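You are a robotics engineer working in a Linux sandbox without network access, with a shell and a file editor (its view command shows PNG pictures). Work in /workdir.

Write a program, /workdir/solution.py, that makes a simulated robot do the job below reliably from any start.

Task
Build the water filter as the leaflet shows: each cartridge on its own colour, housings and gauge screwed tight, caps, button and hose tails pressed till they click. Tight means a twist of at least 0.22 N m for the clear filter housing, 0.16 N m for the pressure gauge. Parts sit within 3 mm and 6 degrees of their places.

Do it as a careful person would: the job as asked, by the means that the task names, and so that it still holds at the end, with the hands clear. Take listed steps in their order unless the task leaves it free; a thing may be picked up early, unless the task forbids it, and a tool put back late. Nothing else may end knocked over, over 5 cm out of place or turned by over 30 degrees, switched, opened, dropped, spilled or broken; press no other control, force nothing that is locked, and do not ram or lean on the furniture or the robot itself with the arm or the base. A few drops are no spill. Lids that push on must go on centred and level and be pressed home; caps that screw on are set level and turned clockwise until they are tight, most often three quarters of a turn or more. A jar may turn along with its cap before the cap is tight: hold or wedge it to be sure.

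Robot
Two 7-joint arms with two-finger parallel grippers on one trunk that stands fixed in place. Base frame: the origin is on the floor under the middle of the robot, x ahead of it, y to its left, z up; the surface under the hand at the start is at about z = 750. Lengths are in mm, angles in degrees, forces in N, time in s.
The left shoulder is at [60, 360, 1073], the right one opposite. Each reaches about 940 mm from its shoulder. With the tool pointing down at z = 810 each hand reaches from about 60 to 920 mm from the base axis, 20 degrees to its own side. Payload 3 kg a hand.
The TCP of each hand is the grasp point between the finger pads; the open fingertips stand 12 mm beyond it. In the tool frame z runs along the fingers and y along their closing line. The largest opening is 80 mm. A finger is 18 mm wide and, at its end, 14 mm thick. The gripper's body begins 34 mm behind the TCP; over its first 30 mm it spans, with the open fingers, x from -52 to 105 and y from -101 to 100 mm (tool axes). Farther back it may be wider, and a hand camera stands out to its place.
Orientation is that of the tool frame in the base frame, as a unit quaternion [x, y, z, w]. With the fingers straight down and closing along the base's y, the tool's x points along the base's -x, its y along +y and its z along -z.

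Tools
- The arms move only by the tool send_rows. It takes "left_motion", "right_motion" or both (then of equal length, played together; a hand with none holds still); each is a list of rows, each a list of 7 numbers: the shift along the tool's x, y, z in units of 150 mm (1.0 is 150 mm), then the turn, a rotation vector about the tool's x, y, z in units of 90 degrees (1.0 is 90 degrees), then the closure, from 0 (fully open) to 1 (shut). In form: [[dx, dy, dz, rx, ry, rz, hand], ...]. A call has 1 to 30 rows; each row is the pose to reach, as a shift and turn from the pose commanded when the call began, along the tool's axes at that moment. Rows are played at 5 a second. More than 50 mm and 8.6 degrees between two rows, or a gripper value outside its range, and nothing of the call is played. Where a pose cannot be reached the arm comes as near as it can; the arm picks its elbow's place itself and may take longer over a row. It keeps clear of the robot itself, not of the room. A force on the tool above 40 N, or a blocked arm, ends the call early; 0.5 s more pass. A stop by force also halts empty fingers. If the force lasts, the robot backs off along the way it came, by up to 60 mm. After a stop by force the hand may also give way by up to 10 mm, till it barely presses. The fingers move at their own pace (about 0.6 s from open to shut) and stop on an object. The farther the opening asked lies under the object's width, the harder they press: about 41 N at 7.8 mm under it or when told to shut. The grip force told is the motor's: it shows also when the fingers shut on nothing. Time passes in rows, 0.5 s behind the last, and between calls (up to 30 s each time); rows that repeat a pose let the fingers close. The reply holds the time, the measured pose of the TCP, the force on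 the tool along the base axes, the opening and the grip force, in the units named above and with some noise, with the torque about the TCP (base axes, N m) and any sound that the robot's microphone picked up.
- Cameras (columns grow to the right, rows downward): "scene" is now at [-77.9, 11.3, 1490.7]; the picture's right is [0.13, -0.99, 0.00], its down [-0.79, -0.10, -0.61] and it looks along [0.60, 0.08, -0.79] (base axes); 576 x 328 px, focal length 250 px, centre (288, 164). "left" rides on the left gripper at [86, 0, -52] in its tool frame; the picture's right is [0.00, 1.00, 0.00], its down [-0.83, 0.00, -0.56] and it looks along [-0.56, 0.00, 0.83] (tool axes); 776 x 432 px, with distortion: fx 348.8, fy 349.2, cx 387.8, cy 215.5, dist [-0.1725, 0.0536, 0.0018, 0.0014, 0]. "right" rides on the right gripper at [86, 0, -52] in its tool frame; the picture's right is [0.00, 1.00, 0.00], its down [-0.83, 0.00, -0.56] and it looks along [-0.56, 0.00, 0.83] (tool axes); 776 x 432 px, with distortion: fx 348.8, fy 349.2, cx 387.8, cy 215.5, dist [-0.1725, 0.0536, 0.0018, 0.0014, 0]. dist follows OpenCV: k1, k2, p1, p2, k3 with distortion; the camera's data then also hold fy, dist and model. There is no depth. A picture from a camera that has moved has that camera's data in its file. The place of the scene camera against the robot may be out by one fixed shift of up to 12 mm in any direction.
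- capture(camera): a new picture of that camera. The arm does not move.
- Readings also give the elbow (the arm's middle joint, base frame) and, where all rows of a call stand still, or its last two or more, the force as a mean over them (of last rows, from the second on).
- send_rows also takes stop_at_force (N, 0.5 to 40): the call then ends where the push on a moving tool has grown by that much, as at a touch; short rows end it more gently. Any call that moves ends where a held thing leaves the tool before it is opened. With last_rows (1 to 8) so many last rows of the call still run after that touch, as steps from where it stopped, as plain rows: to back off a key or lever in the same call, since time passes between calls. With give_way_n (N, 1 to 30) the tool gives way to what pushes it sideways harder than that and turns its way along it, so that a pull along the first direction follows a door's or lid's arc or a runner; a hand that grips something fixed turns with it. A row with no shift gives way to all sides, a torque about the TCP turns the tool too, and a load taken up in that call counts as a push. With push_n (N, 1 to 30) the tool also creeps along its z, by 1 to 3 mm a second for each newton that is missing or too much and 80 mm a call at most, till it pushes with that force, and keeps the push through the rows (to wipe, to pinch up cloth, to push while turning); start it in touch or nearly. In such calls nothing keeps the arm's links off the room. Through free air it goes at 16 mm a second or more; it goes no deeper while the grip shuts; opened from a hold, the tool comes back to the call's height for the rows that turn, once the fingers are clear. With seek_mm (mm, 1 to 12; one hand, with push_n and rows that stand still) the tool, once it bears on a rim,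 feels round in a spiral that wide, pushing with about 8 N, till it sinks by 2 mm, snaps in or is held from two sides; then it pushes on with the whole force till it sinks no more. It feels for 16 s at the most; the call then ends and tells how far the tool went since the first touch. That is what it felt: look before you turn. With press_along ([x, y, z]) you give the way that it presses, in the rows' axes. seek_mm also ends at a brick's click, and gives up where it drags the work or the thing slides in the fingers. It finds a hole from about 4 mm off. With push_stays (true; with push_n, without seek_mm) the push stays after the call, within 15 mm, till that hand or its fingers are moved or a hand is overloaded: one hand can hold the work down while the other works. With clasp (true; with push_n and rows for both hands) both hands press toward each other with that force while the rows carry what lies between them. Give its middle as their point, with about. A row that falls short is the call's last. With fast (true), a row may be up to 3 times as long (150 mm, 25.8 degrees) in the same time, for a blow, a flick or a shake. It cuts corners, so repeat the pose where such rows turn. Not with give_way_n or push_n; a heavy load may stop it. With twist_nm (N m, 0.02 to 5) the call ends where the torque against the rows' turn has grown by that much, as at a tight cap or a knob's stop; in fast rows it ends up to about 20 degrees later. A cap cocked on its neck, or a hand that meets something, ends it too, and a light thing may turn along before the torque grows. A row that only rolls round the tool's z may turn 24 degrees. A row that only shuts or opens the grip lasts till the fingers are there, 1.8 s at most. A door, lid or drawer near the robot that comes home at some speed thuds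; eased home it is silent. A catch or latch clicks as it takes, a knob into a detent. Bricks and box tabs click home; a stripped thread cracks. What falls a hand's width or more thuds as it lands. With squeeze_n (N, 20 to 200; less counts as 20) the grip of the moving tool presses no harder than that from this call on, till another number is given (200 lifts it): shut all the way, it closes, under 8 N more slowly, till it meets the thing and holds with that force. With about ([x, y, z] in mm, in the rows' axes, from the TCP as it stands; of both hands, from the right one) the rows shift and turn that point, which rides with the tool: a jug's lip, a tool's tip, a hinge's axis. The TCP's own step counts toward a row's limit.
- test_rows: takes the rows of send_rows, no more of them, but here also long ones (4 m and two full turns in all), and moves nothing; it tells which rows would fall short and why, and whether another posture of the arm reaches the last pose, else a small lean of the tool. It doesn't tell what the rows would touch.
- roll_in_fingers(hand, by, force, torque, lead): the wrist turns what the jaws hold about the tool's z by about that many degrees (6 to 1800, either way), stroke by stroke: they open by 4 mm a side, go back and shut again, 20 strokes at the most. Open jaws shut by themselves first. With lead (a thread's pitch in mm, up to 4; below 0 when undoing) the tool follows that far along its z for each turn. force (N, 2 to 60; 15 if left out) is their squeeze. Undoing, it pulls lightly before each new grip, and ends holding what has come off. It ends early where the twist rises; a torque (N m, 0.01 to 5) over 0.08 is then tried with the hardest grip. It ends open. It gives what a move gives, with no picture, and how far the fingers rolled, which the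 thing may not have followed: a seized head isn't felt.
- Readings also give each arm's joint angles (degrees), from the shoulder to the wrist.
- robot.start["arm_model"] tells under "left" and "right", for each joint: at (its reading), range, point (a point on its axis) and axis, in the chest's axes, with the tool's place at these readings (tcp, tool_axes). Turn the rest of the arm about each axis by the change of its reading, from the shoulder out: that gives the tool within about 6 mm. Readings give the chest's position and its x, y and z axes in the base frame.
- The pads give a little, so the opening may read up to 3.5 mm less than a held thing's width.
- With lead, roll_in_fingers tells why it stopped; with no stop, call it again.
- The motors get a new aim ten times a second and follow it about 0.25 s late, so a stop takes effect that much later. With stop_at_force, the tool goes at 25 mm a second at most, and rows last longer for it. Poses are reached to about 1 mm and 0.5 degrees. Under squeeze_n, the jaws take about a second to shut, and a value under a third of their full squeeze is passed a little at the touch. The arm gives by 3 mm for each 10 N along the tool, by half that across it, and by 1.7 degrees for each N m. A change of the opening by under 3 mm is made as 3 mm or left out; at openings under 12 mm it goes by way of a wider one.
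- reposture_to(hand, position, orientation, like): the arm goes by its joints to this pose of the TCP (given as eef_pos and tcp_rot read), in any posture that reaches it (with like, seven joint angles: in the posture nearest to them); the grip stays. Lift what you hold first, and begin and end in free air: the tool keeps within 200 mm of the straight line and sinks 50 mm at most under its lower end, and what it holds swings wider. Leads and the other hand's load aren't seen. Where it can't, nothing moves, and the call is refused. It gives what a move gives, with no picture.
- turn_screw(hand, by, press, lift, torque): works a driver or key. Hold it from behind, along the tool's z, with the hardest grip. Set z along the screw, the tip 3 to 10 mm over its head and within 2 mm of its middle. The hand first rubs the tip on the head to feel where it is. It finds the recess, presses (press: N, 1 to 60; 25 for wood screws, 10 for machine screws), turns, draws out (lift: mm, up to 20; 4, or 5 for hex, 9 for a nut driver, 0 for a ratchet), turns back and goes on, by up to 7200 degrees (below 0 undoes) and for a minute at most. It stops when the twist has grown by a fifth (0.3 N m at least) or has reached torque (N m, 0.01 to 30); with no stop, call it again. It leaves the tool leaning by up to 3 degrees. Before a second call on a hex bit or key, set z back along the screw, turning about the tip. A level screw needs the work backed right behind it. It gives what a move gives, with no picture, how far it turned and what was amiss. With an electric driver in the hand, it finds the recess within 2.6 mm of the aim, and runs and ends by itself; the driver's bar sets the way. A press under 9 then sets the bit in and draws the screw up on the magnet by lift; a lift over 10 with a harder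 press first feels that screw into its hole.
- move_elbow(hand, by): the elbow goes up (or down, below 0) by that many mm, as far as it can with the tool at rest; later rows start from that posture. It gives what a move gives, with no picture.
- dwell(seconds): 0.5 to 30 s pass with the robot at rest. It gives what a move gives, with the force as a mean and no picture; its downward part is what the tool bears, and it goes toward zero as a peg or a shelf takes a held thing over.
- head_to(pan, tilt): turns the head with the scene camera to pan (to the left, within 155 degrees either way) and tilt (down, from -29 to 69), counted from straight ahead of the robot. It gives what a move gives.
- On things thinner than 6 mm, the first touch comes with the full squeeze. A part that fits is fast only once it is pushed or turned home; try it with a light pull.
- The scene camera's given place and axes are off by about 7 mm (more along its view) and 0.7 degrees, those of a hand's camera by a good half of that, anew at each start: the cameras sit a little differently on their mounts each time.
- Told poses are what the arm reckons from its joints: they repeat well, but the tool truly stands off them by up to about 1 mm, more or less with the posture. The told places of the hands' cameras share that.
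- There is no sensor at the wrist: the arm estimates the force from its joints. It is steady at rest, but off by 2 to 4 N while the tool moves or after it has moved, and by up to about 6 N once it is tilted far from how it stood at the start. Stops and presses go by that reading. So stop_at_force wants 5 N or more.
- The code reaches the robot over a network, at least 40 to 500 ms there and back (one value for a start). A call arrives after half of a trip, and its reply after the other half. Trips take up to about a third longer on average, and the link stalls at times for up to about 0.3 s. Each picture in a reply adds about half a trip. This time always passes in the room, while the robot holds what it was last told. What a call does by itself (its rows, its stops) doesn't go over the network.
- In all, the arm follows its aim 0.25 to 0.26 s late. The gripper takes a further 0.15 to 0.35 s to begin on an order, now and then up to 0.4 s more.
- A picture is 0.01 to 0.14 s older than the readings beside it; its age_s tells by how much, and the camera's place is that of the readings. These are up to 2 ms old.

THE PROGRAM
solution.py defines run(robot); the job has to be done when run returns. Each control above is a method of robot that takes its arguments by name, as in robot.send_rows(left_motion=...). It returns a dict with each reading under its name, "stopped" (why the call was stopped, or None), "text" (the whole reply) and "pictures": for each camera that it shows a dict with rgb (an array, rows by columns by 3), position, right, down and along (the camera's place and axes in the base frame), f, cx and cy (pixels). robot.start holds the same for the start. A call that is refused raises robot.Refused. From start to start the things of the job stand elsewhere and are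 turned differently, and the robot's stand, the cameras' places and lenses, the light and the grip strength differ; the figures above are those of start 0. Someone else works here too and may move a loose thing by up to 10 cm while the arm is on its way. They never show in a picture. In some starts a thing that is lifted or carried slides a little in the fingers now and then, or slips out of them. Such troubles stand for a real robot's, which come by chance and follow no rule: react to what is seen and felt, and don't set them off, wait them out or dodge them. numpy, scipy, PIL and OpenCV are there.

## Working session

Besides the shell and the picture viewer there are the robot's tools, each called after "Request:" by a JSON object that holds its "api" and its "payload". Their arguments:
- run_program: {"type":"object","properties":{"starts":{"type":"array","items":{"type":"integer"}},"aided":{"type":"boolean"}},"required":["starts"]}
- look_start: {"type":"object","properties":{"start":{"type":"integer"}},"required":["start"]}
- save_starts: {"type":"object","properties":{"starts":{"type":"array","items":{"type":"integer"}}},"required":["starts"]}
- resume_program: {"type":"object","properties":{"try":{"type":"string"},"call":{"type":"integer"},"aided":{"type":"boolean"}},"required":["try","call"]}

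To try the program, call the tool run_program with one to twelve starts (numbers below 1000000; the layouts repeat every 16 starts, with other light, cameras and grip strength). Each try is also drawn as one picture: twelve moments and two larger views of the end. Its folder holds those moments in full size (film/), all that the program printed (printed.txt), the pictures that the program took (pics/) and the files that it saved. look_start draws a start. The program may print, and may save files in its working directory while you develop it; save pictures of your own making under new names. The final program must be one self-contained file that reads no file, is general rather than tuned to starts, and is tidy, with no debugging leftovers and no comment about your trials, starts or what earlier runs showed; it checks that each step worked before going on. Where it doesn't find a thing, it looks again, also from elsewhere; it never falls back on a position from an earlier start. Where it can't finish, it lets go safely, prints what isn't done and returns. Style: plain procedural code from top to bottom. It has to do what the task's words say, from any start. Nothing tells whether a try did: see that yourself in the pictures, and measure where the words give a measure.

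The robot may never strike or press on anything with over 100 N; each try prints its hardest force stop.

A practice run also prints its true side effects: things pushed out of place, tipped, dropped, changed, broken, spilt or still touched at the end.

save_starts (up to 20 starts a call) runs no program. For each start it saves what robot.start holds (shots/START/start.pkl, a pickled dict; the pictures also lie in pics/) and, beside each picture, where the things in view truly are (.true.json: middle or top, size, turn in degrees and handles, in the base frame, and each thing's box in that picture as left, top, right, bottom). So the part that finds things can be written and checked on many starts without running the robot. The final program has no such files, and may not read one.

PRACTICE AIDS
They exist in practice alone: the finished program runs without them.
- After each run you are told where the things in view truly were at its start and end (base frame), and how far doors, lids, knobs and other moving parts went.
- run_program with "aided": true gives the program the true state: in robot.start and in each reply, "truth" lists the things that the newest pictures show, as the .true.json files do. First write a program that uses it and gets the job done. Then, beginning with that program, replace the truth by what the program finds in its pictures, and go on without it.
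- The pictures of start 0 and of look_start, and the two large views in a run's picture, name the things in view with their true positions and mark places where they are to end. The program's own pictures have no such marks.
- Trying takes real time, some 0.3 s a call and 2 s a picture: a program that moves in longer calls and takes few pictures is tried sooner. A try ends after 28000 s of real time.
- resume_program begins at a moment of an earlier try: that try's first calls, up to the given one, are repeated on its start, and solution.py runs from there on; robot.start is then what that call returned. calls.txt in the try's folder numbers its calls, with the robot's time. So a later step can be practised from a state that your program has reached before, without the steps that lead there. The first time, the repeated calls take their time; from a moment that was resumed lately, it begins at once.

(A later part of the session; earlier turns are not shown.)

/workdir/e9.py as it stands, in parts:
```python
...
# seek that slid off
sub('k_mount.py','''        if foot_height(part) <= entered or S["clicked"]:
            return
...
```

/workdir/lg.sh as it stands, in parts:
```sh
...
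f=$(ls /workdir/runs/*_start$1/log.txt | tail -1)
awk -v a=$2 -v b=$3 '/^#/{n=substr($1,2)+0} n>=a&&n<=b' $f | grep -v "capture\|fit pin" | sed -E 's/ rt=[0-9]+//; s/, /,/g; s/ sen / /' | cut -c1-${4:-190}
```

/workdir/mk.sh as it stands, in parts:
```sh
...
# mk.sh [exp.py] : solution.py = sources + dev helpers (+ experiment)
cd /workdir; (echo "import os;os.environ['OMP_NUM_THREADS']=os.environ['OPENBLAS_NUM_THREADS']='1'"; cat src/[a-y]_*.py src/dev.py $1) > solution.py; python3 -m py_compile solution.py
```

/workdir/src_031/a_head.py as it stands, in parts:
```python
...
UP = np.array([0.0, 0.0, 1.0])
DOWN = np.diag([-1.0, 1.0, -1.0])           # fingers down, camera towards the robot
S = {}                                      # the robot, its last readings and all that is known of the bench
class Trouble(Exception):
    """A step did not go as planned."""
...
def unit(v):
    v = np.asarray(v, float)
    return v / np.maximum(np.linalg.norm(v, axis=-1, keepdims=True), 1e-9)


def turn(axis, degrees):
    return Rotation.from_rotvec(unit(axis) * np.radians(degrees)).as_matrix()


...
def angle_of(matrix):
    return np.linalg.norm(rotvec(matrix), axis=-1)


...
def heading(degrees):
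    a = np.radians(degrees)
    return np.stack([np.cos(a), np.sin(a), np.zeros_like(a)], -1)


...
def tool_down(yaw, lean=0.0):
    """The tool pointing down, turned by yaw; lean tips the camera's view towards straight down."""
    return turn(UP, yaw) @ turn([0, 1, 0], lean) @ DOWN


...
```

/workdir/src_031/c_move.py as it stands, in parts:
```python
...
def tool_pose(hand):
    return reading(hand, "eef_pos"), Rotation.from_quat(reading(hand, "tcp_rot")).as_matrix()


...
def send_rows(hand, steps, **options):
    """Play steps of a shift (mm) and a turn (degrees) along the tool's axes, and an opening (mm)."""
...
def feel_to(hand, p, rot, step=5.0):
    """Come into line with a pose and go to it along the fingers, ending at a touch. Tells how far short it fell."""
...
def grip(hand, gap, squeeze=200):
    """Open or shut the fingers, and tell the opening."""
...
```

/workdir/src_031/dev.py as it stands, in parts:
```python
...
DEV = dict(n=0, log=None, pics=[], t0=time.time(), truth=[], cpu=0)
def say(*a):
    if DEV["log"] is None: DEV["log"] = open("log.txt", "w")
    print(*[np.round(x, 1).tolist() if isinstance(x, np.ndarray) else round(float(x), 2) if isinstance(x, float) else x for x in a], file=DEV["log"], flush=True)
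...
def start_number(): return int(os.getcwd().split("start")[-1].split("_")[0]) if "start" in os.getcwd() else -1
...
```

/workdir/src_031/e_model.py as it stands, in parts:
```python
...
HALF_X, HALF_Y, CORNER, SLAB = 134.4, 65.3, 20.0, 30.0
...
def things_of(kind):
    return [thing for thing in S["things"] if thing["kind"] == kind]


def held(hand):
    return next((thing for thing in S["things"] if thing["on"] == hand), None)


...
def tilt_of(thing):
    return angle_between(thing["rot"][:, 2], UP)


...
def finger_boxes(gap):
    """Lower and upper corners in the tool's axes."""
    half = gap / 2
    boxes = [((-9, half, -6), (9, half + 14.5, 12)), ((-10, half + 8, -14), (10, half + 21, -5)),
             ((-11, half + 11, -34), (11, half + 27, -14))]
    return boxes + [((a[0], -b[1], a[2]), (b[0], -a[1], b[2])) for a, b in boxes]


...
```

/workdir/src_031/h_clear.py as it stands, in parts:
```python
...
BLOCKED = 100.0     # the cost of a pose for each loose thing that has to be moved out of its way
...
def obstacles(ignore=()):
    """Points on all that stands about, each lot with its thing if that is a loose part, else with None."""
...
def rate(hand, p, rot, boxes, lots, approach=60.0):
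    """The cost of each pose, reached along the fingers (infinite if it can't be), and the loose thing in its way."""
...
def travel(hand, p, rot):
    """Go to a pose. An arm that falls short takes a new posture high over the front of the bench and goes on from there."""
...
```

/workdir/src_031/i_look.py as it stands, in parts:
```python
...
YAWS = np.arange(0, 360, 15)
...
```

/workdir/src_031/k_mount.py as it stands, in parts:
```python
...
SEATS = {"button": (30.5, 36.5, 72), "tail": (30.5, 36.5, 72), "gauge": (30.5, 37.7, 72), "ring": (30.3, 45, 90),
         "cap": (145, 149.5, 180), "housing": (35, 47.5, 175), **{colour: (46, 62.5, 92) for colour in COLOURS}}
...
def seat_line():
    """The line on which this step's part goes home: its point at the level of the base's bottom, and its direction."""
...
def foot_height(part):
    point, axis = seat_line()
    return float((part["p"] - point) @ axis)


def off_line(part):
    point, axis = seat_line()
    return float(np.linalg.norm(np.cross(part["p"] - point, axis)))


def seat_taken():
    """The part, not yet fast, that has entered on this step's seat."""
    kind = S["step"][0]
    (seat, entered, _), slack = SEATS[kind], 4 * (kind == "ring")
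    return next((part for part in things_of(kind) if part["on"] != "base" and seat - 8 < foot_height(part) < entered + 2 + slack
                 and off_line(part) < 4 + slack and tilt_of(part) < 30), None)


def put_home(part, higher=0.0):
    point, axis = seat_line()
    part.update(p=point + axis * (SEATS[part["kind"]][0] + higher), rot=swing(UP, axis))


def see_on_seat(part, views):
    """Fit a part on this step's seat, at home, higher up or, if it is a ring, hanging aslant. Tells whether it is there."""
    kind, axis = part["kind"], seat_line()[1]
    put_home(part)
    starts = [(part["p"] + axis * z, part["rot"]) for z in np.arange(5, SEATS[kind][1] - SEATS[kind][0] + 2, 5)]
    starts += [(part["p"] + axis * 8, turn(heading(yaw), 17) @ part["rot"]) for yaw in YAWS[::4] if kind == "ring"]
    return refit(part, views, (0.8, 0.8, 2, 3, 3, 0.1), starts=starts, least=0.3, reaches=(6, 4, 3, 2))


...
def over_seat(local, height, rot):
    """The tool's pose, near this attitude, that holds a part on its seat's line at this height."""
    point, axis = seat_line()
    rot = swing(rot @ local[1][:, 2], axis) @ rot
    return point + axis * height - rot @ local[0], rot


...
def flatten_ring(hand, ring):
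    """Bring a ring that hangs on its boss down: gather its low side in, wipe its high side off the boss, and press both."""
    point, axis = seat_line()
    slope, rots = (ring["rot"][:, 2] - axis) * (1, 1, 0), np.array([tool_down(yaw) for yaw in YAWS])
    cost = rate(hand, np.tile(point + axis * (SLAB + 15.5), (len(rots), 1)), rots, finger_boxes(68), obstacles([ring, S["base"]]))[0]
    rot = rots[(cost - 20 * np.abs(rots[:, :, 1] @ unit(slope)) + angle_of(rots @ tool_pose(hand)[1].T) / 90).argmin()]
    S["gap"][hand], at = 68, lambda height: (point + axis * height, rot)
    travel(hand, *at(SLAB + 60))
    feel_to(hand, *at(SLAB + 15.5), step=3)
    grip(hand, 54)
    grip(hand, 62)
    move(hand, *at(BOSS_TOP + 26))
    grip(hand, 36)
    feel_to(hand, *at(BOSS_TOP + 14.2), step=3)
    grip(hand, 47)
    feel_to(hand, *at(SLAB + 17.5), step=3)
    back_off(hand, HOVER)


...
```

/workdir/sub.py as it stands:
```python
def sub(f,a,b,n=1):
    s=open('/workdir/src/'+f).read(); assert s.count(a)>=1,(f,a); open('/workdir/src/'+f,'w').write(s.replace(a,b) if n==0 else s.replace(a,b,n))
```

View /workdir/v/a.png

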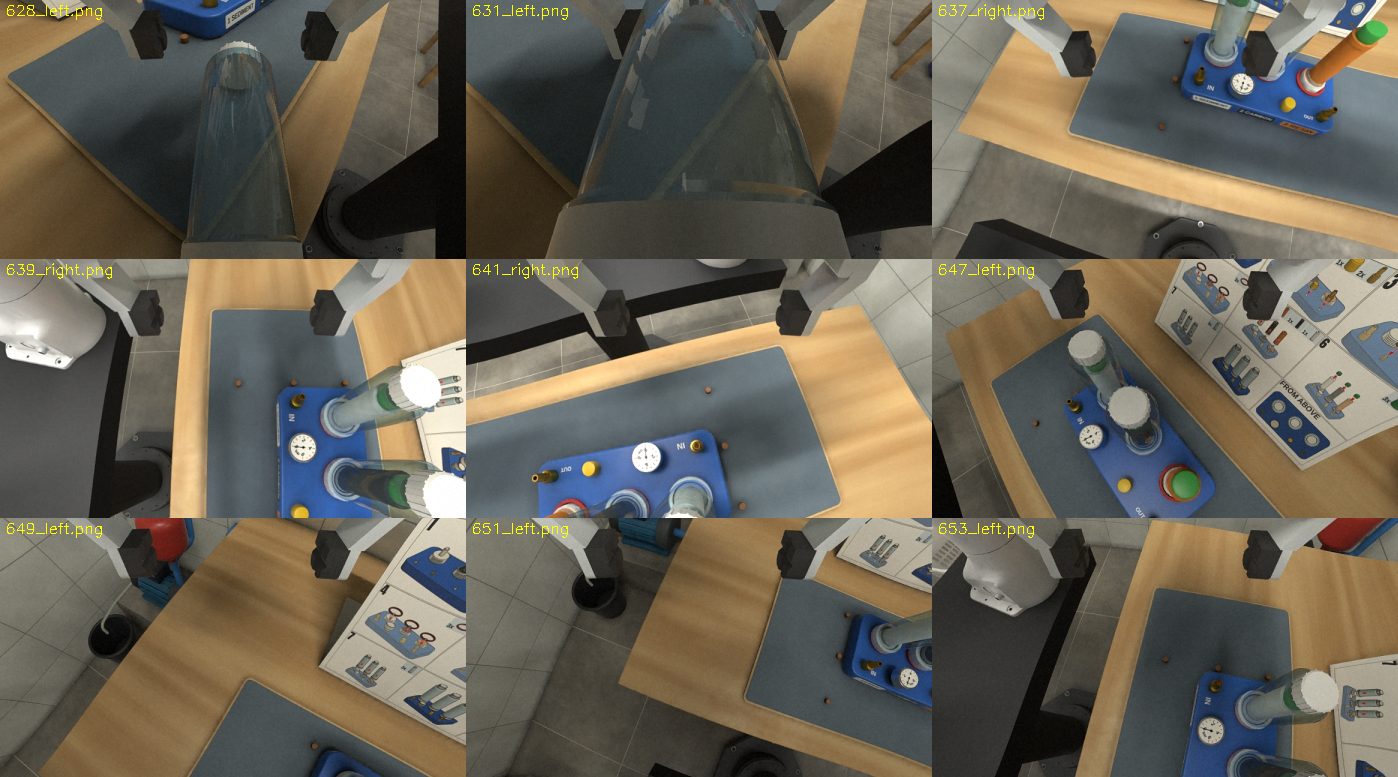

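```bash
cd /workdir; for f in runs/02[0-9]_start*/log.txt runs/030_start*/log.txt; do grep -B1 "TROUBLE.*has slipped" $f | grep -v "^--" | paste - - | sed -E 's/ rt=[0-9]+//; s/STOP row ([0-9]+).*TROUBLE #[0-9]+ the/row \1/; s/F\[[^]]*\] T[^ ]+ //; s/q3=[^ ]+ q7=[^ ]+//' | sed "s|^|$(echo $f | sed -E 's/runs.(...)_start([0-9]+).*/\1 \2/') |" | cut -c1-150; done; ls -d runs/02[0-9]_start* runs/030* | wc -l; cat src/c_move.py
```

```text
020 166 #256 sen t=593.9 stop_=7 R5 [733.4 -273.8 805.0] o0.0  	TROUBLE #256 the ring has slipped
020 169 #259 sen t=703.6  R15 [504.3 -179.4 863.0] o0.0  row 4 ring has slipped
021 177 #282 sen t=628.5 stop_=7 R5 [498.8 -321.5 802.8] o0.6  row 5 ring has slipped
021 185 #290 sen t=705.8  R22 [630.7 -156.8 903.0] o0.0  row 9 white has slipped
021 190 #142 sen t=341.3  R14 [340.7 201.4 850.4] o27.0  row 4 gauge has slipped
021 190 #143 sen t=344.2 stop_=7 R11 [340.5 200.8 900.0] o0.0  	TROUBLE #143 the gauge has slipped
021 190 #224 sen t=547.8  R18 [352.9 189.7 852.1] o0.0  row 4 gauge has slipped
024 192 #378 sen t=819.2 stop_=7 L5 [405.8 -223.6 788.6] o0.0  row 3 ring has slipped
024 199 #382 sen t=885.8  L20 [607.6 205.7 922.3] o0.0  row 5 black has slipped
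024 201 #153 sen t=398.2  R30 [502.1 -171.7 885.6] o0.0  row 22 orange has slipped
024 203 #144 sen t=377.9  L30 [357.3 -74.3 797.1] o0.0  row 6 tail has slipped
026 198 #292 sen t=656.1  L23 [577.5 455.5 923.8] o0.0  row 5 white has slipped
026 215 #116 sen t=353.1  R30 [426.6 -193.5 802.9] o0.0  row 28 button has slipped
026 215 #241 sen t=686.9  L10 [438.2 9.3 839.8] o0.0  row 4 gauge has slipped
026 217 #42 sen t=121.8  R29 [533.6 -350.3 867.3] o0.0  row 28 white has slipped
026 222 #294 sen t=670.5 stop_=7 L11 [500.5 2.9 824.6] o0.0  row 11 ring has slipped
027 226 #247 sen t=609.4  L17 [458.1 -171.9 839.7] o0.0  row 8 ring has slipped
027 231 #322 sen t=744.9 stop_=7 L5 [551.2 -52.7 817.9] o0.0  row 5 ring has slipped
027 232 #256 sen t=576.5  R17 [517.8 -85.5 866.9] o0.0  row 8 ring has slipped
027 236 #280 sen t=676.0  R19 [544.3 -28.5 865.1] o0.0  row 13 ring has slipped
027 237 #275 sen t=626.0  R19 [501.0 -236.7 855.3] o0.0  row 7 ring has slipped
028 246 #536 sen t=1174.2  L30 [836.4 347.3 896.8] o0.0  row 7 housing has slipped
028 249 #148 sen t=411.7  L12 [486.8 3.7 862.1] o0.0  	TROUBLE #148 the tail has slipped
028 249 #463 sen t=1167.4  L22 [521.6 490.8 975.6] o0.0  row 6 housing has slipped
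028 251 #250 sen t=576.2 stop_=7 R5 [497.9 -438.8 800.7] o1.2  row 5 ring has slipped
028 251 #282 sen t=643.3  R23 [463.7 -375.0 818.1] o0.0  row 5 ring has slipped
028 251 #408 sen t=906.4  L19 [501.0 -64.1 934.1] o0.0  row 13 cap has slipped
028 270 #386 sen t=891.7  L17 [344.1 -113.4 843.9] o0.0  row 5 cap has slipped
029 246 #277 sen t=613.2  R15 [741.0 -149.8 845.0] o0.0  row 8 ring has slipped
029 264 #249 sen t=621.5  R20 [569.5 51.8 864.9] o0.0  row 14 ring has slipped
029 276 #282 sen t=730.6 stop_=7 R5 [421.0 -188.3 804.5] o0.0  row 5 ring has slipped
029 285 #471 sen t=1168.6  L26 [511.4 194.0 836.6] o0.0  row 4 housing has slipped
91

# ---------------------------------------------------------------- moving

def call(name, **arguments):
    try:
        reply = getattr(S["robot"], name)(**arguments)
    except S["robot"].Refused as refusal:
        raise Trouble(f"{name} was refused: {refusal}")
    if "left_eef_pos" in reply:
        S["reading"] = reply
    heard = " ".join(text for text in reply["text"].splitlines() if text.startswith("heard"))
    S["clicked"] |= "snap" in heard or "click" in heard
    trace_call(name, arguments, reply)  #DEV
    return reply


def reading(hand, what):
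    return np.array(S["reading"][f"{hand}_{what}"], float)


def tool_pose(hand):
    return reading(hand, "eef_pos"), Rotation.from_quat(reading(hand, "tcp_rot")).as_matrix()


def aimed_pose(hand):
    """The pose that rows count from: between the last one asked for and the measured one."""
    p, rot = tool_pose(hand)
    aim = S["aim"].get(hand)
    if aim is None or np.linalg.norm(aim[0] - p) > 3 or angle_of(aim[1] @ rot.T) > 1.5:
        return p, rot
    return p + 0.6 * (aim[0] - p), from_rotvec(0.6 * rotvec(aim[1] @ rot.T)) @ rot


def arrived(hand, p, rot):
    here = tool_pose(hand)
    return np.linalg.norm(here[0] - p) < 4 and angle_of(here[1] @ rot.T) < 3


def send_rows(hand, steps, **options):
    """Play steps of a shift (mm) and a turn (degrees) along the tool's axes, and an opening (mm)."""
    rows = [[*(float(v) / 150 for v in shift), *(float(v) / 90 for v in spin), float(np.clip(1 - gap / 80, 0, 1))]
            for shift, spin, gap in steps]
    S["aim"][hand], S["gap"][hand], S["busy"] = None, steps[-1][2], hand
    reply = call("send_rows", **{hand + "_motion": rows}, **options)
    if held(hand) and S["gap"][hand] == 0 and reading(hand, "opening") < held(hand)["width"] - 3:
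        held(hand)["width"] = reading(hand, "opening")
        raise Trouble(f"the {held(hand)['kind']} has slipped")
    return reply


def send(hand, poses, **options):
    """Play these poses (base frame). Tells whether the call was stopped."""
    for first in range(0, len(poses), 30):
        (p0, rot0), some = aimed_pose(hand), poses[first:first + 30]
        if send_rows(hand, [(rot0.T @ (p - p0), rotvec(rot0.T @ rot), S["gap"][hand]) for p, rot in some], **options)["stopped"]:
            return True
        S["aim"][hand] = None if "push_n" in options else some[-1]
        if first + 30 < len(poses) and not arrived(hand, *some[-1]):
            return True
    return False


def line(start, end, step=40.0):
    """Poses along the straight way from start to end."""
    (p0, rot0), (p1, rot1) = start, end
    w = rotvec(rot1 @ rot0.T)
    n = int(max(np.linalg.norm(p1 - p0) / step, np.linalg.norm(w) / 7)) + 1
    return [(p0 + (p1 - p0) * i / n, from_rotvec(w * i / n) @ rot0) for i in range(1, n + 1)]


def move(hand, p, rot, step=30.0):
    """Go straight to a pose through free air."""
    if send(hand, line(aimed_pose(hand), (p, rot), step) + [(p, rot)]):
        raise Trouble(f"the {hand} hand was stopped on its way")


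def feel_to(hand, p, rot, step=5.0):
    """Come into line with a pose and go to it along the fingers, ending at a touch. Tells how far short it fell."""
    for _ in range(2):
        start = aimed_pose(hand)
        far = (p - start[0]) @ rot[:, 2]
        above, near = (p - rot[:, 2] * far, rot), (p - rot[:, 2] * min(far, 4), rot)
        stopped = send(hand, line(start, above, 5) + line(above, near, step) + line(near, (p, rot), 1.5), stop_at_force=7)
        short = float((p - tool_pose(hand)[0]) @ rot[:, 2])
        if not stopped or short < 1.5 or reading(hand, "force") @ rot[:, 2] < -5:
            break
    return short


def pull_free(hand, poses):
    """Play poses that lead away from the work, and come back if something heavy hangs on the hand."""
    start, before = aimed_pose(hand), reading(hand, "force")[2]
    if send(hand, poses, stop_at_force=7) and reading(hand, "force")[2] > min(before, 0) - 6:
        send(hand, line(aimed_pose(hand), poses[-1], 5))
    if reading(hand, "force")[2] < min(before, 0) - 6:
        send(hand, line(aimed_pose(hand), start, 3))
        return False
    return True


def back_off(hand, far):
    p, rot = aimed_pose(hand)
    move(hand, p - rot[:, 2] * far, rot, step=20)


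def grip(hand, gap, squeeze=200):
    """Open or shut the fingers, and tell the opening."""
    S["gap"][hand] = gap
    for _ in range(2):
        if not send(hand, [aimed_pose(hand)], squeeze_n=squeeze):
            break
    return float(reading(hand, "opening"))


def go_by_joints(hand, p, rot):
    quaternion, like = Rotation.from_matrix(rot).as_quat(), postures(hand, p, rot)[0][0]
    S["aim"][hand], S["busy"] = None, hand
    if call("reposture_to", hand=hand, position=p.tolist(), orientation=quaternion.tolist(), like=like.tolist())["stopped"]:
        raise Trouble(f"the {hand} arm was stopped on its way")


def begin(robot):
    start = robot.start
    S.update(robot=robot, reading=start, aim={}, gap={hand: 80.0 for hand in HANDS}, busy=HANDS[0], clicked=False, spot=None,
             step=None, failures=0, failed=[], lost=set(), things=[], leaflet=[], fixtures=[], shelf=740.0,
             fix={}, mount={}, gain={}, chest=np.array(start["chest position"], float),
             arms={hand: {k: np.array(v) for k, v in start["arm_model"][hand].items()} for hand in HANDS})
    for hand in HANDS:
        S["arms"][hand]["axis"] = unit(S["arms"][hand]["axis"])
        picture, (p, rot) = start["pictures"][hand], tool_pose(hand)
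        S["mount"][hand] = (rot.T @ (np.array(picture["position"]) - p),
                            rot.T @ np.array([picture[k] for k in ("right", "down", "along")]).T)
```

```bash
cd /workdir; sed -n 1,100p src/e_model.py; sed -n '/^def refit/,$p' src/f_fit.py
```

```text
# ---------------------------------------------------------------- the things' shapes

TABLE_Z, MAT_Z, PUCK_Z = 750.0, 757.0, 769.3
# Round parts, from the socket up, as tubes: colour, inner radius, outer radius, from, to.
# Seen from afar, the gauge's bright rim is one with its dial.
SHAPES = {
    "button": [("yellow", 0, 9.65, 0.4, 16.5), ("hole", 0, 3.8, 0, 0.4)],
    "tail": [("brass", 0, 8.55, 0.2, 16.2), ("brass", 0, 4.8, 16.2, 31.4), ("brass", 0, 4.3, 31.4, 35.8),
             ("hole", 0, 4.0, 0, 0.2), ("hole", 0, 2.4, 35.8, 36)],
    "gauge": [("steel", 0, 18.55, 12.3, 27.2), ("steel", 0, 16.6, 27.2, 28.8), ("white", 0, 16.4, 28.8, 29), ("brass", 0, 10.5, 0, 12.3)],
    "far gauge": [("steel", 0, 18.55, 12.3, 27.3), ("white", 0, 18, 27.3, 27.5), ("brass", 0, 10.5, 0, 12.3)],
    "ring": [("red", 23.1, 27.45, 0.7, 4.4)],
    "cap": [("green", 0, 12.55, 0.2, 13.3), ("hole", 0, 5, 0, 0.2)],
    "housing": [("pale", 0, 18.3, 135.7, 151.7), ("pale", 23, 27.9, 0.7, 13.4), ("clear", 0, 27, 13.4, 135.7)],
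    "pin": [("wood", 0, 4.3, 0, 8)],
}
COLOURS = ("white", "black", "orange")
for colour in COLOURS:
    collar, socket = ("white", "steel") if colour == "white" else ("steel", "hole")
    SHAPES[colour] = [(colour, 0, 16, 7, 92), (colour, 0, 16.45, 92, 98.8), ("steel", 0, 5, 98.8, 105.8),
                      (collar, 0, 16.1, 0.4, 7), (socket, 0, 5.8, 0, 0.4)]
# The base in its own axes: half length, half width, corner radius and height of the slab, and what stands on it.
HALF_X, HALF_Y, CORNER, SLAB = 134.4, 65.3, 20.0, 30.0
BOSSES = {"white": (-85.0, 21.0), "black": (0.0, 21.0), "orange": (85.0, 21.0)}
PEGS = {"in": (-107.0, -43.0), "gauge": (-42.5, -43.0), "button": (42.5, -43.0), "out": (107.0, -43.0)}
BOSS_TOP, SPIGOT_TOP, PEG_TOP = 46.0, 66.0, 40.0


def new_thing(kind, p, rot):
    """A thing: p is the middle of its foot or socket, and the last column of rot is its axis."""
    return dict(kind=kind, p=np.array(p, float), rot=np.array(rot, float), on=None)


def things_of(kind):
    return [thing for thing in S["things"] if thing["kind"] == kind]


def held(hand):
    return next((thing for thing in S["things"] if thing["on"] == hand), None)


def forget(thing):
    S["things"] = [other for other in S["things"] if other is not thing]
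    S["lost"].add(thing["kind"])


def carrier_pose(carrier):
    return tool_pose(carrier) if carrier in HANDS else (S["base"]["p"], S["base"]["rot"])


def attach(thing, carrier):
    """From now on the thing goes along with a hand or with the base."""
    p, rot = carrier_pose(carrier)
    thing.update(on=carrier, local=(rot.T @ (thing["p"] - p), rot.T @ thing["rot"]))


def follow():
    """Bring the places of held and mounted things up to date."""
    for thing in S["things"]:
        if thing["on"]:
            p, rot = carrier_pose(thing["on"])
            thing["p"], thing["rot"] = p + rot @ thing["local"][0], rot @ thing["local"][1]


def riders(thing):
    """The mounted parts as they would stand if this thing were the base."""
    return [new_thing(part["kind"], thing["p"] + thing["rot"] @ part["local"][0], thing["rot"] @ part["local"][1])
            for part in S["things"] if part["on"] == thing["kind"]]


def located():
    """The things whose places are known: the mounted parts are lost when the base is."""
    return [thing for thing in S["things"] if thing["on"] != "base" or things_of("base")]


def tilt_of(thing):
    return angle_between(thing["rot"][:, 2], UP)


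def bearing_of(thing):
    return float(np.degrees(np.arctan2(thing["rot"][1, 2], thing["rot"][0, 2])))


def height_of(kind):
    return max(tube[-1] for tube in own_tubes(kind))


def radius_of(kind):
    return max(tube[4] for tube in own_tubes(kind))


def middle(thing):
    return thing["p"] + thing["rot"][:, 2] * height_of(thing["kind"]) / 2


def own_tubes(kind):
    """Colour, x, y, inner radius, outer radius, from, to."""
    if kind != "base":
```

```bash
cd /workdir; sed -n '/^def take_stock/,$p' src/i_look.py; sed -n '/^def guesses/,/^def shortfall/p' src/g_find.py; sed -n '/^RESTS/,/^$/p' src/g_find.py; sed -n '/^def settle/,/^$/p' src/g_find.py
```

```text
def take_stock(views, xy):
    """Check the loose things over this grid against the pictures, drop those that are gone, and find what is missing.
    A part that the pictures bear out poorly is kept only if a fresh search finds nothing better."""
    doubted = []
    for thing in list(S["things"]):
        own, place = best_views(thing, views), middle(thing)[:2]
        if thing["on"] is None and len(own) > 1 and (place > xy[0, 0]).all() and (place < xy[-1, -1]).all():
            if refit(thing, own, (3, 3, 2, 1, 1, 2) if thing["kind"] == "base" else (3, 3, 2, 8, 8, 8), least=0.3):
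                settle(thing, own)
                if thing["score"] < 0.45 and thing["kind"] in END_GRIP or look_alikes(thing["kind"]):
                    doubted.append(thing)
                    forget(thing)
            elif thing["kind"] != "pin":
                forget(thing)
    if not things_of("base") and not find(views, xy, "base"):
        S["things"] += doubted
        return
    S["base"] = things_of("base")[0]
    follow()
    for kind in WANTED:
        for thing in find(views, xy, kind, doubted=doubted):
            settle(thing, best_views(thing, views))
    for kind in [kind for kind in END_GRIP if kind in S["lost"]]:
        if shortfall(kind) and kind == S["step"][0] and not seat_taken():
            find_on_seat(views)
        find(views, cells(S["base"]["p"][:2] - 160, S["base"]["p"][:2] + 160), kind, MAT_Z + SLAB)
    S["things"] += [thing for thing in doubted if not overlaps(thing, [other for other in S["things"] if not other["on"]])]
    S["things"] = [thing for kind, number in WANTED.items() for thing in things_of(kind)[:number]]
    note_stock()  #DEV


def cell_of(points):
    """The indices of the bench's cells under these points."""
    cell = np.clip(np.round((points[..., :2] - BENCH[0, 0]) / CELL).astype(int), 0, np.subtract(BENCH.shape[:2], 1))
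    return cell[..., 0], cell[..., 1]


def map_bench(views):
    """Note how much bare mat or table is round each cell, the pucks under the rings, and the large things at the back."""
    bare = [(votes(views, BENCH, colour, z) > 0.7).astype(np.uint8) for colour, z in (("mat", MAT_Z), ("wood", TABLE_Z))]
    mat, wood = (cv2.distanceTransform(np.pad(cell, 1), cv2.DIST_L2, 5)[1:-1, 1:-1] * CELL for cell in bare)
    pieces, sizes = cv2.connectedComponentsWithStats(cv2.dilate((mat > CELL).astype(np.uint8), np.ones((9, 9))))[1:3]
    corners = cv2.boxPoints(cv2.minAreaRect(cv2.findNonZero(((pieces == 1 + sizes[1:, 4].argmax()) & (mat > CELL)).astype(np.uint8))))
    board = cv2.dilate(cv2.fillConvexPoly(np.zeros_like(bare[0]), corners.round().astype(np.int32), 1), np.ones((7, 7)))
    S["room"], S["floor"] = np.where(board, mat, wood - 25), np.where(board, MAT_Z, TABLE_Z)
    back, large = BENCH[board > 0][:, 0].max(), cv2.morphologyEx(1 - bare[1], cv2.MORPH_OPEN, np.ones((31, 31))) > 0
    S["shelf"], clutter = back + 100, at_level(BENCH, TABLE_Z + 150)[::5, ::5][(large & (BENCH[..., 0] > back + 70))[::5, ::5]]
    for _, p, rot, low, high in S["leaflet"]:
        across = (clutter - p) @ rot[:, 1]
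        clutter = clutter[(across < low[1] - 60) | (across > high[1] + 60)]
        under = p + filled((low[0] + 40, low[1], 0), (low[0] + 40, high[1], 0), 3) @ rot.T
        across = (under[wood[cell_of(under)] == 0] - p) @ rot[:, 1]
        if len(across) > 100:
            low[1], high[1] = across.min() - 5, across.max() + 5
    S["fixtures"] = [np.concatenate([clutter, clutter - 70 * UP, np.zeros((1, 3))])]
    S["fixtures"] += [np.r_[ring["p"][:2], MAT_Z + 7] + 28 * heading(YAWS) for ring in things_of("ring") if ring["p"][2] > MAT_Z + 6]


def first_survey():
    """Look over the whole bench, and again from other sides while anything is not found."""
    views = overview()
    find_leaflet(calibrate(views))
    for shift in (25, -25, None):
        base = things_of("base") or find(views, BENCH, "base")
        balance(views, base[0]["p"] * (1, 0, 1) + (-40, 50, 0) if base else np.array([500, 50, MAT_Z]))
        take_stock(views, BENCH)
        if not missing() or shift is None:
            break
        views += overview(shift)
    if not things_of("base"):
        raise Trouble("the base is not to be seen")
    map_bench(views)


def look_round(spot):
    """Take stock of all that is near a spot, from three sides."""
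    spot, lots, options = np.r_[spot[:2], MAT_Z], obstacles(), []
    for hand in HANDS:
        p, rot = (np.array(column) for column in zip(*(viewpoint(hand, spot, yaw, 16, 340) for yaw in YAWS)))
        cost = np.minimum(rate(hand, p, rot, finger_boxes(80), lots)[0], BLOCKED)
        for first in range(len(YAWS)):
            for apart in (3, 5):
                three = (first + apart * np.arange(3)) % len(YAWS)
                options.append((cost[three].sum() - apart + 3 * (hand != S["busy"]), hand, three[cost[three] < BLOCKED], p, rot))
    _, hand, chosen, p, rot = min(options, key=lambda option: option[0])
    park(OTHER[hand])
    S["gap"][hand], views = 80.0, []
    for k in chosen:
        travel(hand, p[k], rot[k])
        views.append(look(hand))
    take_stock(views, cells(spot[:2] - 210, spot[:2] + 210))
def guesses(views, xy, kind, floor):
    """Spot by spot, the likeliest first: the poses from which to fit a thing of this kind."""
    maps, poses, scores = {}, [], []
    for tilt, number in RESTS[kind]:
        kernels = list(stencils(resting(kind, np.zeros(2), tilt, 0)))
        maps.update({(colour, level): votes(views, xy, colour, level + floor - MAT_Z)
                     for colour, level, _ in kernels if (colour, level) not in maps})
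        for bearing in np.arange(number) * 360 / number:
            size = len(kernels[0][2])
            spin = cv2.getRotationMatrix2D((size // 2, size // 2), bearing, 1)
            shares = [cv2.filter2D(maps[colour, level], -1, cv2.warpAffine(kernel, spin, (size, size)))
                      for colour, level, kernel in kernels]
            scores.append((np.mean(shares, 0) + np.min(shares, 0)) / 2)
            poses.append((tilt, bearing))
    scores = np.array(scores)
    best = scores.max(0)
    for _, p, rot, low, high in S["leaflet"]:
        local = (at_level(xy, MAT_Z) - p) @ rot
        best[(local[..., 2] < high[2] + 15) & (local[..., 1] > low[1] + 20) & (local[..., 1] < high[1] - 20)] = -1
    while best.max() > 0.06:
        apart = np.linalg.norm(xy - xy.reshape(-1, 2)[best.argmax()], axis=-1)
        local, spots, starts = scores[:, apart < 10], xy[apart < 10], []
        for tilt, number in RESTS[kind]:
            own = [k for k, pose in enumerate(poses) if pose[0] == tilt]
            first, ways = int(local[own].max(1).argmax()), 2 if number > 12 else 6
            starts += [resting(kind, spots[local[k].argmax()], *poses[k], floor)
                       for k in {own[(first + number * i // ways) % number] for i in range(ways)} if local[k].max() > 0.4 * local.max()]
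        yield starts
        best[apart < 18] = -1


def best_views(thing, views):
    """The nearest pictures that have the thing in them."""
    seen = [view for view in views if in_picture(view, project(view, middle(thing)), 12)
            and np.linalg.norm(view["eye"] - middle(thing)) < 650]
    return sorted(seen, key=lambda view: np.linalg.norm(view["eye"] - middle(thing)))[:4]


def inside(thing, point):
    local = (point - middle(thing)) @ thing["rot"]
    if thing["kind"] == "base":
        return abs(local[0]) < HALF_X and abs(local[1]) < HALF_Y and local[2] < -4
    return np.hypot(*local[:2]) < radius_of(thing["kind"]) and abs(local[2]) < height_of(thing["kind"]) / 2 + 2


def over_base(point):
    return (np.abs((point - S["base"]["p"]) @ S["base"]["rot"])[:2] < (HALF_X + 10, HALF_Y + 10)).all()


def supported(thing, floor):
    """Whether a thing could rest like this. One that shows clearly may lie on something or dip over the bench's edge."""
    if floor > MAT_Z:
        return over_base(middle(thing)) and TABLE_Z < lowest(thing) < floor + 20
    clear = thing["score"] > 0.45
    return TABLE_Z - 5 - clear * height_of(thing["kind"]) / 8 < lowest(thing) < MAT_Z + (16 if clear or thing["kind"] == "ring" else 6)


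def overlaps(thing, things):
    return any(inside(other, middle(thing)) or inside(thing, middle(other)) for other in things if other["kind"] != "pin")


def shortfall(kind):
RESTS = {"base": [(0, 72)], "ring": [(0, 1)], "pin": [(0, 1)], "cap": [(0, 1), (90, 6)], "button": [(0, 1), (90, 6)],
         "tail": [(100, 18), (0, 1)], "gauge": [(0, 1), (57, 12), (90, 12), (180, 1)], "housing": [(90, 60), (0, 1)],
         **{colour: [(0, 1), (90, 36)] for colour in COLOURS}}
```

```bash
cd /workdir; sed -n '100,108p' src/e_model.py; grep -n "^def " src/f_fit.py src/g_find.py; sed -n '/^def fit(/,$p' src/f_fit.py; sed -n '/^def shortfall/,$p' src/g_find.py; sed -n '/^def refit/,/^$/p;/^def other_rests/,/^$/p;/^def settle/,/^$/p' src/i_look.py
```

```text
    if kind != "base":
        return [(c, 0, 0, *sizes) for c, *sizes in SHAPES[kind]]
    tubes = [("blue", x * (HALF_X - CORNER), y * (HALF_Y - CORNER), 0, CORNER, 2.2, SLAB - 1) for x in (-1, 1) for y in (-1, 1)]
    for colour, (x, y) in BOSSES.items():
        tubes += [("white", x, y, 0, 21.7, SLAB + 1, BOSS_TOP - 0.6), (colour, x, y, 0, 18.3, BOSS_TOP - 0.6, BOSS_TOP),
                  (colour, x, y, 0, 5.7, BOSS_TOP, SPIGOT_TOP - 0.6)]
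    return tubes + [({"gauge": "brass", "button": "white"}.get(name, "steel"), x, y, 0, 3.3, SLAB, PEG_TOP - 0.6)
                    for name, (x, y) in PEGS.items()]

src/f_fit.py:18:def tints_at(view, px):
src/f_fit.py:23:def likeness(tints, bounds):
src/f_fit.py:28:def balance(views, spot):
src/f_fit.py:38:def screens(view, things, clear_too=False):
src/f_fit.py:45:def edge_points(eye, tubes, boxes):
src/f_fit.py:71:def outline(view, thing, hiding):
src/f_fit.py:95:def measure(view, points, normal, colours, shading, reach):
src/f_fit.py:113:def others(thing, view):
src/f_fit.py:122:def displace(thing, pivot, shift, rot):
src/f_fit.py:126:def fit(thing, views, spread, axes=np.eye(3), reaches=(8, 5, 3, 2, 2)):
src/g_find.py:15:def cells(low, high):
src/g_find.py:20:def at_level(xy, z):
src/g_find.py:24:def covered(view, level):
src/g_find.py:40:def votes(views, xy, colour, level):
src/g_find.py:52:def resting(kind, xy, tilt, bearing, floor=MAT_Z):
src/g_find.py:58:def stencils(thing):
src/g_find.py:75:def guesses(views, xy, kind, floor):
src/g_find.py:106:def best_views(thing, views):
src/g_find.py:113:def inside(thing, point):
src/g_find.py:120:def over_base(point):
src/g_find.py:124:def supported(thing, floor):
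src/g_find.py:132:def overlaps(thing, things):
src/g_find.py:136:def shortfall(kind):
src/g_find.py:140:def look_alikes(kind):
src/g_find.py:145:def candidates(views, xy, kind, floor):
src/g_find.py:158:def find(views, xy, kind, floor=MAT_Z, doubted=()):
src/g_find.py:172:def find_leaflet(points):
def fit(thing, views, spread, axes=np.eye(3), reaches=(8, 5, 3, 2, 2)):
    """Move the thing so that its edges lie on the pictures' edges. The spread (mm and degrees, in these axes) tells
    how far it may be from where it is thought to be. Notes the share of its outline that was found, and the evidence."""
    hiding, whole = [others(thing, view) for view in views], np.zeros(6)
    both = np.kron(np.eye(2), axes)
    prior = both @ np.diag(np.array(spread, float) ** -2) @ both.T
    thing.update(score=0.0, evidence=0.0)
    for reach in reaches:
        pivot, rows = middle(thing), [np.zeros((0, 9))]
        for view, screen in zip(views, hiding):
            points, normal, colours, shading = outline(view, thing, screen)
            if len(points):
                out, scale, worth = measure(view, points, normal, colours, shading, reach)
                jac = np.hstack([normal, np.radians(np.cross(points - pivot, normal))])
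                rows.append(np.column_stack([jac * scale[:, None], out * scale, worth, shading]))
        rows, step = np.concatenate(rows), np.zeros(6)
        jac, miss, worth, clear = rows[:, :6], rows[:, 6], rows[:, 7], rows[:, 8] == 0
        if clear.sum() < 6:
            return thing
        for width in (1.0, 0.6, 0.4, 0.3):
            weight = worth / (1 + ((miss - jac @ step) / (width * reach)) ** 2) ** 2
            step = np.linalg.solve(jac.T @ (jac * weight[:, None]) + prior, jac.T @ (weight * miss) - prior @ whole)
        displace(thing, pivot, step[:3], from_rotvec(step[3:]))
        whole += step
    found = worth * np.exp(-0.5 * (miss - jac @ step) ** 2)
    thing.update(score=float(found[clear].sum() / (clear.sum() + 4)), evidence=float((found - np.where(clear, 0.3, 0.12)).sum()))
    return thing
def shortfall(kind):
    return max(WANTED[kind] - len(things_of(kind)), 0)


def look_alikes(kind):
    """From afar a tail and the button can be taken for one another, as long as neither is mounted."""
    return ("tail", "button") if kind in ("tail", "button") and not riders(S["base"]) else ()


def candidates(views, xy, kind, floor):
    """Things of this kind, fitted at the likeliest spots and, where a fit nearly holds, close beside it."""
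    spread, wanted, tried = (10, 10, 3, 1, 1, 5) if kind == "base" else (8, 8, 5, 15, 15, 15), max(shortfall(kind), 1), []
    fitted = lambda starts: [fit(thing, best_views(thing, views), spread, reaches=(9, 7, 5, 3, 2))
                             for thing in starts if len(best_views(thing, views)) > 1]
    for _, starts in zip(range(3 * wanted + 5), guesses(views, xy, kind, floor)):
        tried += fitted(starts)
    near_misses = sorted((thing for thing in tried if 0.12 < thing["score"] < 0.42), key=lambda thing: -thing["score"])
    for thing in near_misses[:wanted + 1]:
        tried += fitted([new_thing(kind, thing["p"] + 10 * way, thing["rot"]) for way in heading(bearing_of(thing) + np.arange(0, 360, 90))])
    return tried


def find(views, xy, kind, floor=MAT_Z, doubted=()):
    """Note the missing things of this kind that these pictures show over this grid, the clearest first.
    Look-alikes vie for every spot, however many of each that makes."""
    kinds, taken = (look_alikes(kind) or (kind,)) if shortfall(kind) else (), []
    tried = [thing for one in kinds for thing in candidates(views, xy, one, floor)] + [thing for thing in doubted if thing["kind"] in kinds]
    S["tried"] = tried  #DEV
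    for thing in sorted(tried, key=lambda thing: -thing["evidence"]):
        shows = thing["evidence"] > 3 and thing["score"] > (0.33 if thing["evidence"] < 12 else 0.29)
        if shows and (shortfall(kind) or look_alikes(kind)) and supported(thing, floor) and not overlaps(thing, located()):
            taken.append(thing)
            S["things"].append(thing)
    return taken


def find_leaflet(points):
    """The leaflet on its stand, as the leaning plane on which most of the raised features lie."""
    points, best, dice = points[points[:, 2] > 815], [], np.random.default_rng(0)
    for _ in range(300 * (len(points) > 30)):
        a, b, c = dice.choice(points, 3)
        normal = unit(np.cross(b - a, c - a))
        on = points[np.abs((points - a) @ normal) < 4]
        best = on if len(on) > len(best) and 0.3 < abs(normal[2]) < 0.7 else best
    if len(best) > 25:
        centre = best.mean(0)
        normal = np.linalg.svd(best - centre, full_matrices=False)[2][2]
        axes = frame(normal * np.sign(normal[2]), UP)
        left, right = np.percentile((best - centre) @ axes[:, 1], [2, 98])
        foot, across = (TABLE_Z - centre[2]) / axes[2, 0], (left + right) / 2
        S["leaflet"] = [("leaflet", centre, axes, [foot, across - 250, -5], [foot + 310, across + 250, 8])]
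def refit(thing, views, spread, axes=np.eye(3), starts=(), least=0.32, reaches=(8, 5, 3, 2, 2)):
    """Fit a known thing anew, also from other starting poses. If the pictures don't bear it out, it stays as it was."""
    before, tries = (thing["p"], thing["rot"]), []
    for p, rot in (before, *starts):
        thing.update(p=p, rot=rot)
        tries.append(dict(fit(thing, views, spread, axes, reaches)))
    rivals = [one for one in tries if one["evidence"] > tries[0]["evidence"] + 2 and one["score"] > max(0.9 * tries[0]["score"], 0.2)]
    thing.update(max(rivals, key=lambda one: one["evidence"], default=tries[0]))
    note_fit(thing, before, tries)  #DEV
    if thing["score"] < least * (0.55 if thing["kind"] in FAINT else 1):
        thing["p"], thing["rot"] = before
        return False
    return True

def other_rests(part):
    """From afar, a button or a cap looks much the same standing and lying: the poses in which it might rest at its spot."""
    floor = min((TABLE_Z, MAT_Z, MAT_Z + SLAB), key=lambda z: abs(z - lowest(part)))
    rests = [resting(part["kind"], middle(part)[:2], *rest, floor) for rest in [(0, 0)] + [(90, bearing) for bearing in YAWS[:12:2]]]
    return [(rest["p"], rest["rot"]) for rest in rests if part["kind"] in STUBBY]

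def settle(part, views):
    """See which way round a part is. If it seems nearly upright on the table, the mat or a puck, it stands exactly so."""
    (mind_pin if part["kind"] == "white" and tilt_of(part) > 50 else mind_hole)(part, views)
    floor = min((TABLE_Z, MAT_Z, PUCK_Z)[:2 + (part["kind"] == "ring")], key=lambda z: abs(z - part["p"][2]))
    if part["kind"] in END_GRIP and tilt_of(part) < (18 if part["kind"] == "gauge" else 9):
        displace(part, middle(part), np.zeros(3), swing(part["rot"][:, 2], UP))
        if abs(part["p"][2] - floor) < 3.6:
            part["p"] = np.r_[part["p"][:2], floor]
        fit(part, views, (3, 3, 0.1, 0.05, 0.05, 0.05), reaches=(4, 2, 2))
```

```bash
cd /workdir; python3 - <<'E'
from sub import sub
sub('k_mount.py', '''    """The part, not yet fast, that has entered on this step's seat."""
    kind = S["step"][0]
    (seat, entered, _), slack = SEATS[kind], 4 * (kind == "ring")
    return next((part for part in things_of(kind) if part["on"] != "base" and seat - 8 < foot_height(part) < entered + 2 + slack
                 and off_line(part) < 4 + slack and tilt_of(part) < 30), None)
''', '''    """The part, not yet fast, that has entered on this step's seat. For a ring it is enough to hang round the spigot."""
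    kind = S["step"][0]
    (seat, entered, _), (higher, aside) = SEATS[kind], (6, 21) if kind == "ring" else (2, 4)
    return next((part for part in things_of(kind) if part["on"] != "base" and seat - 8 < foot_height(part) < entered + higher
                 and off_line(part) < aside and tilt_of(part) < 35), None)
''')
sub('k_mount.py', '''    kind, axis = part["kind"], seat_line()[1]
    put_home(part)
    starts = [(part["p"] + axis * z, part["rot"]) for z in np.arange(5, SEATS[kind][1] - SEATS[kind][0] + 2, 5)]
    starts += [(part["p"] + axis * 8, turn(heading(yaw), 17) @ part["rot"]) for yaw in YAWS[::4] if kind == "ring"]
''', '''    kind, axis, last = part["kind"], seat_line()[1], (part["p"], part["rot"])
    put_home(part)
    starts = [(part["p"] + axis * z, part["rot"]) for z in np.arange(5, SEATS[kind][1] - SEATS[kind][0] + 2, 5)]
    if kind == "ring":
        starts += [last] + [(part["p"] + axis * (8 + aside / 6) + aside * heading(yaw), turn(heading(yaw + 90), 17 + aside / 2) @ part["rot"])
                            for aside, apart in ((1, 4), (5, 3), (10, 2), (15, 1)) for yaw in YAWS[::apart]]
''')
sub('k_mount.py', '''    slope, rots = (ring["rot"][:, 2] - axis) * (1, 1, 0), np.array([tool_down(yaw) for yaw in YAWS])
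    cost = rate(hand, np.tile(point + axis * (SLAB + 15.5), (len(rots), 1)), rots, finger_boxes(68), obstacles([ring, S["base"]]))[0]
    rot = rots[(cost - 20 * np.abs(rots[:, :, 1] @ unit(slope)) + angle_of(rots @ tool_pose(hand)[1].T) / 90).argmin()]
    S["gap"][hand], at = 68, lambda height: (point + axis * height, rot)
    travel(hand, *at(SLAB + 60))
    feel_to(hand, *at(SLAB + 15.5), step=3)
    grip(hand, 54)
''', '''    slope, rots = (ring["rot"][:, 2] - axis) * (1, 1, 0), np.array([tool_down(yaw) for yaw in YAWS])
    aside = 0.7 * (ring["p"] - point - axis * foot_height(ring))
    cost = rate(hand, np.tile(point + axis * (SLAB + 19) + aside, (len(rots), 1)), rots, finger_boxes(72), obstacles([ring]))[0]
    rot = rots[(np.minimum(cost, BLOCKED) - 30 * np.abs(rots[:, :, 1] @ unit(slope)) + angle_of(rots @ tool_pose(hand)[1].T) / 90).argmin()]
    S["gap"][hand], at = 72, lambda height, shift=0: (point + axis * height + shift, rot)
    travel(hand, *at(SLAB + 60, aside))
    if feel_to(hand, *at(SLAB + 15.5, aside), step=3) < 3:
        feel_to(hand, *at(SLAB + 15.5))
    grip(hand, 54)
''')
s=open('src/dev.py').read()
s+='''
DROPS = {}
_lay_ring = lay_ring
def lay_ring(hand, rot):
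    k = start_number(); done = DEV.setdefault("drops", {})
    if k not in DROPS or done.get(S["step"]): return _lay_ring(hand, rot)
    done[S["step"]] = 1
    dice = np.random.default_rng(k * 10 + len(done)); way = heading(dice.uniform(0, 360)) * dice.uniform(*DROPS[k])
    ring = held(hand); p, r = over_seat((ring["local"][0] * (1, 1, 0) + UP * 15.5, DOWN), SEATS["ring"][2] - 10, rot)
    travel(hand, p + way, r); say("DROP", way, np.linalg.norm(way))
    send_rows(hand, [((0, 0, 0), (0, 0, 0), 16)] * 2); send_rows(hand, [((0, 0, -20), (0, 0, 0), 16), ((0, 0, -30), (0, 0, 0), 0)] + [((0, 0, -30), (0, 0, 0), 0)] * 3)
    raise Trouble("the ring has slipped")
DROPS = {304: (9, 16), 305: (9, 16), 306: (9, 16), 307: (9, 16), 308: (18, 45), 309: (18, 45)}
ONLY = {304: "tail ring", 305: "button tail ring", 306: "ring", 307: "ring", 308: "ring", 309: "ring"}
'''
open('src/dev.py','w').write(s)
E
./mk.sh; grep -n "^YAWS" src/*.py
```

```text
src/i_look.py:9:YAWS = np.arange(0, 360, 15)
```

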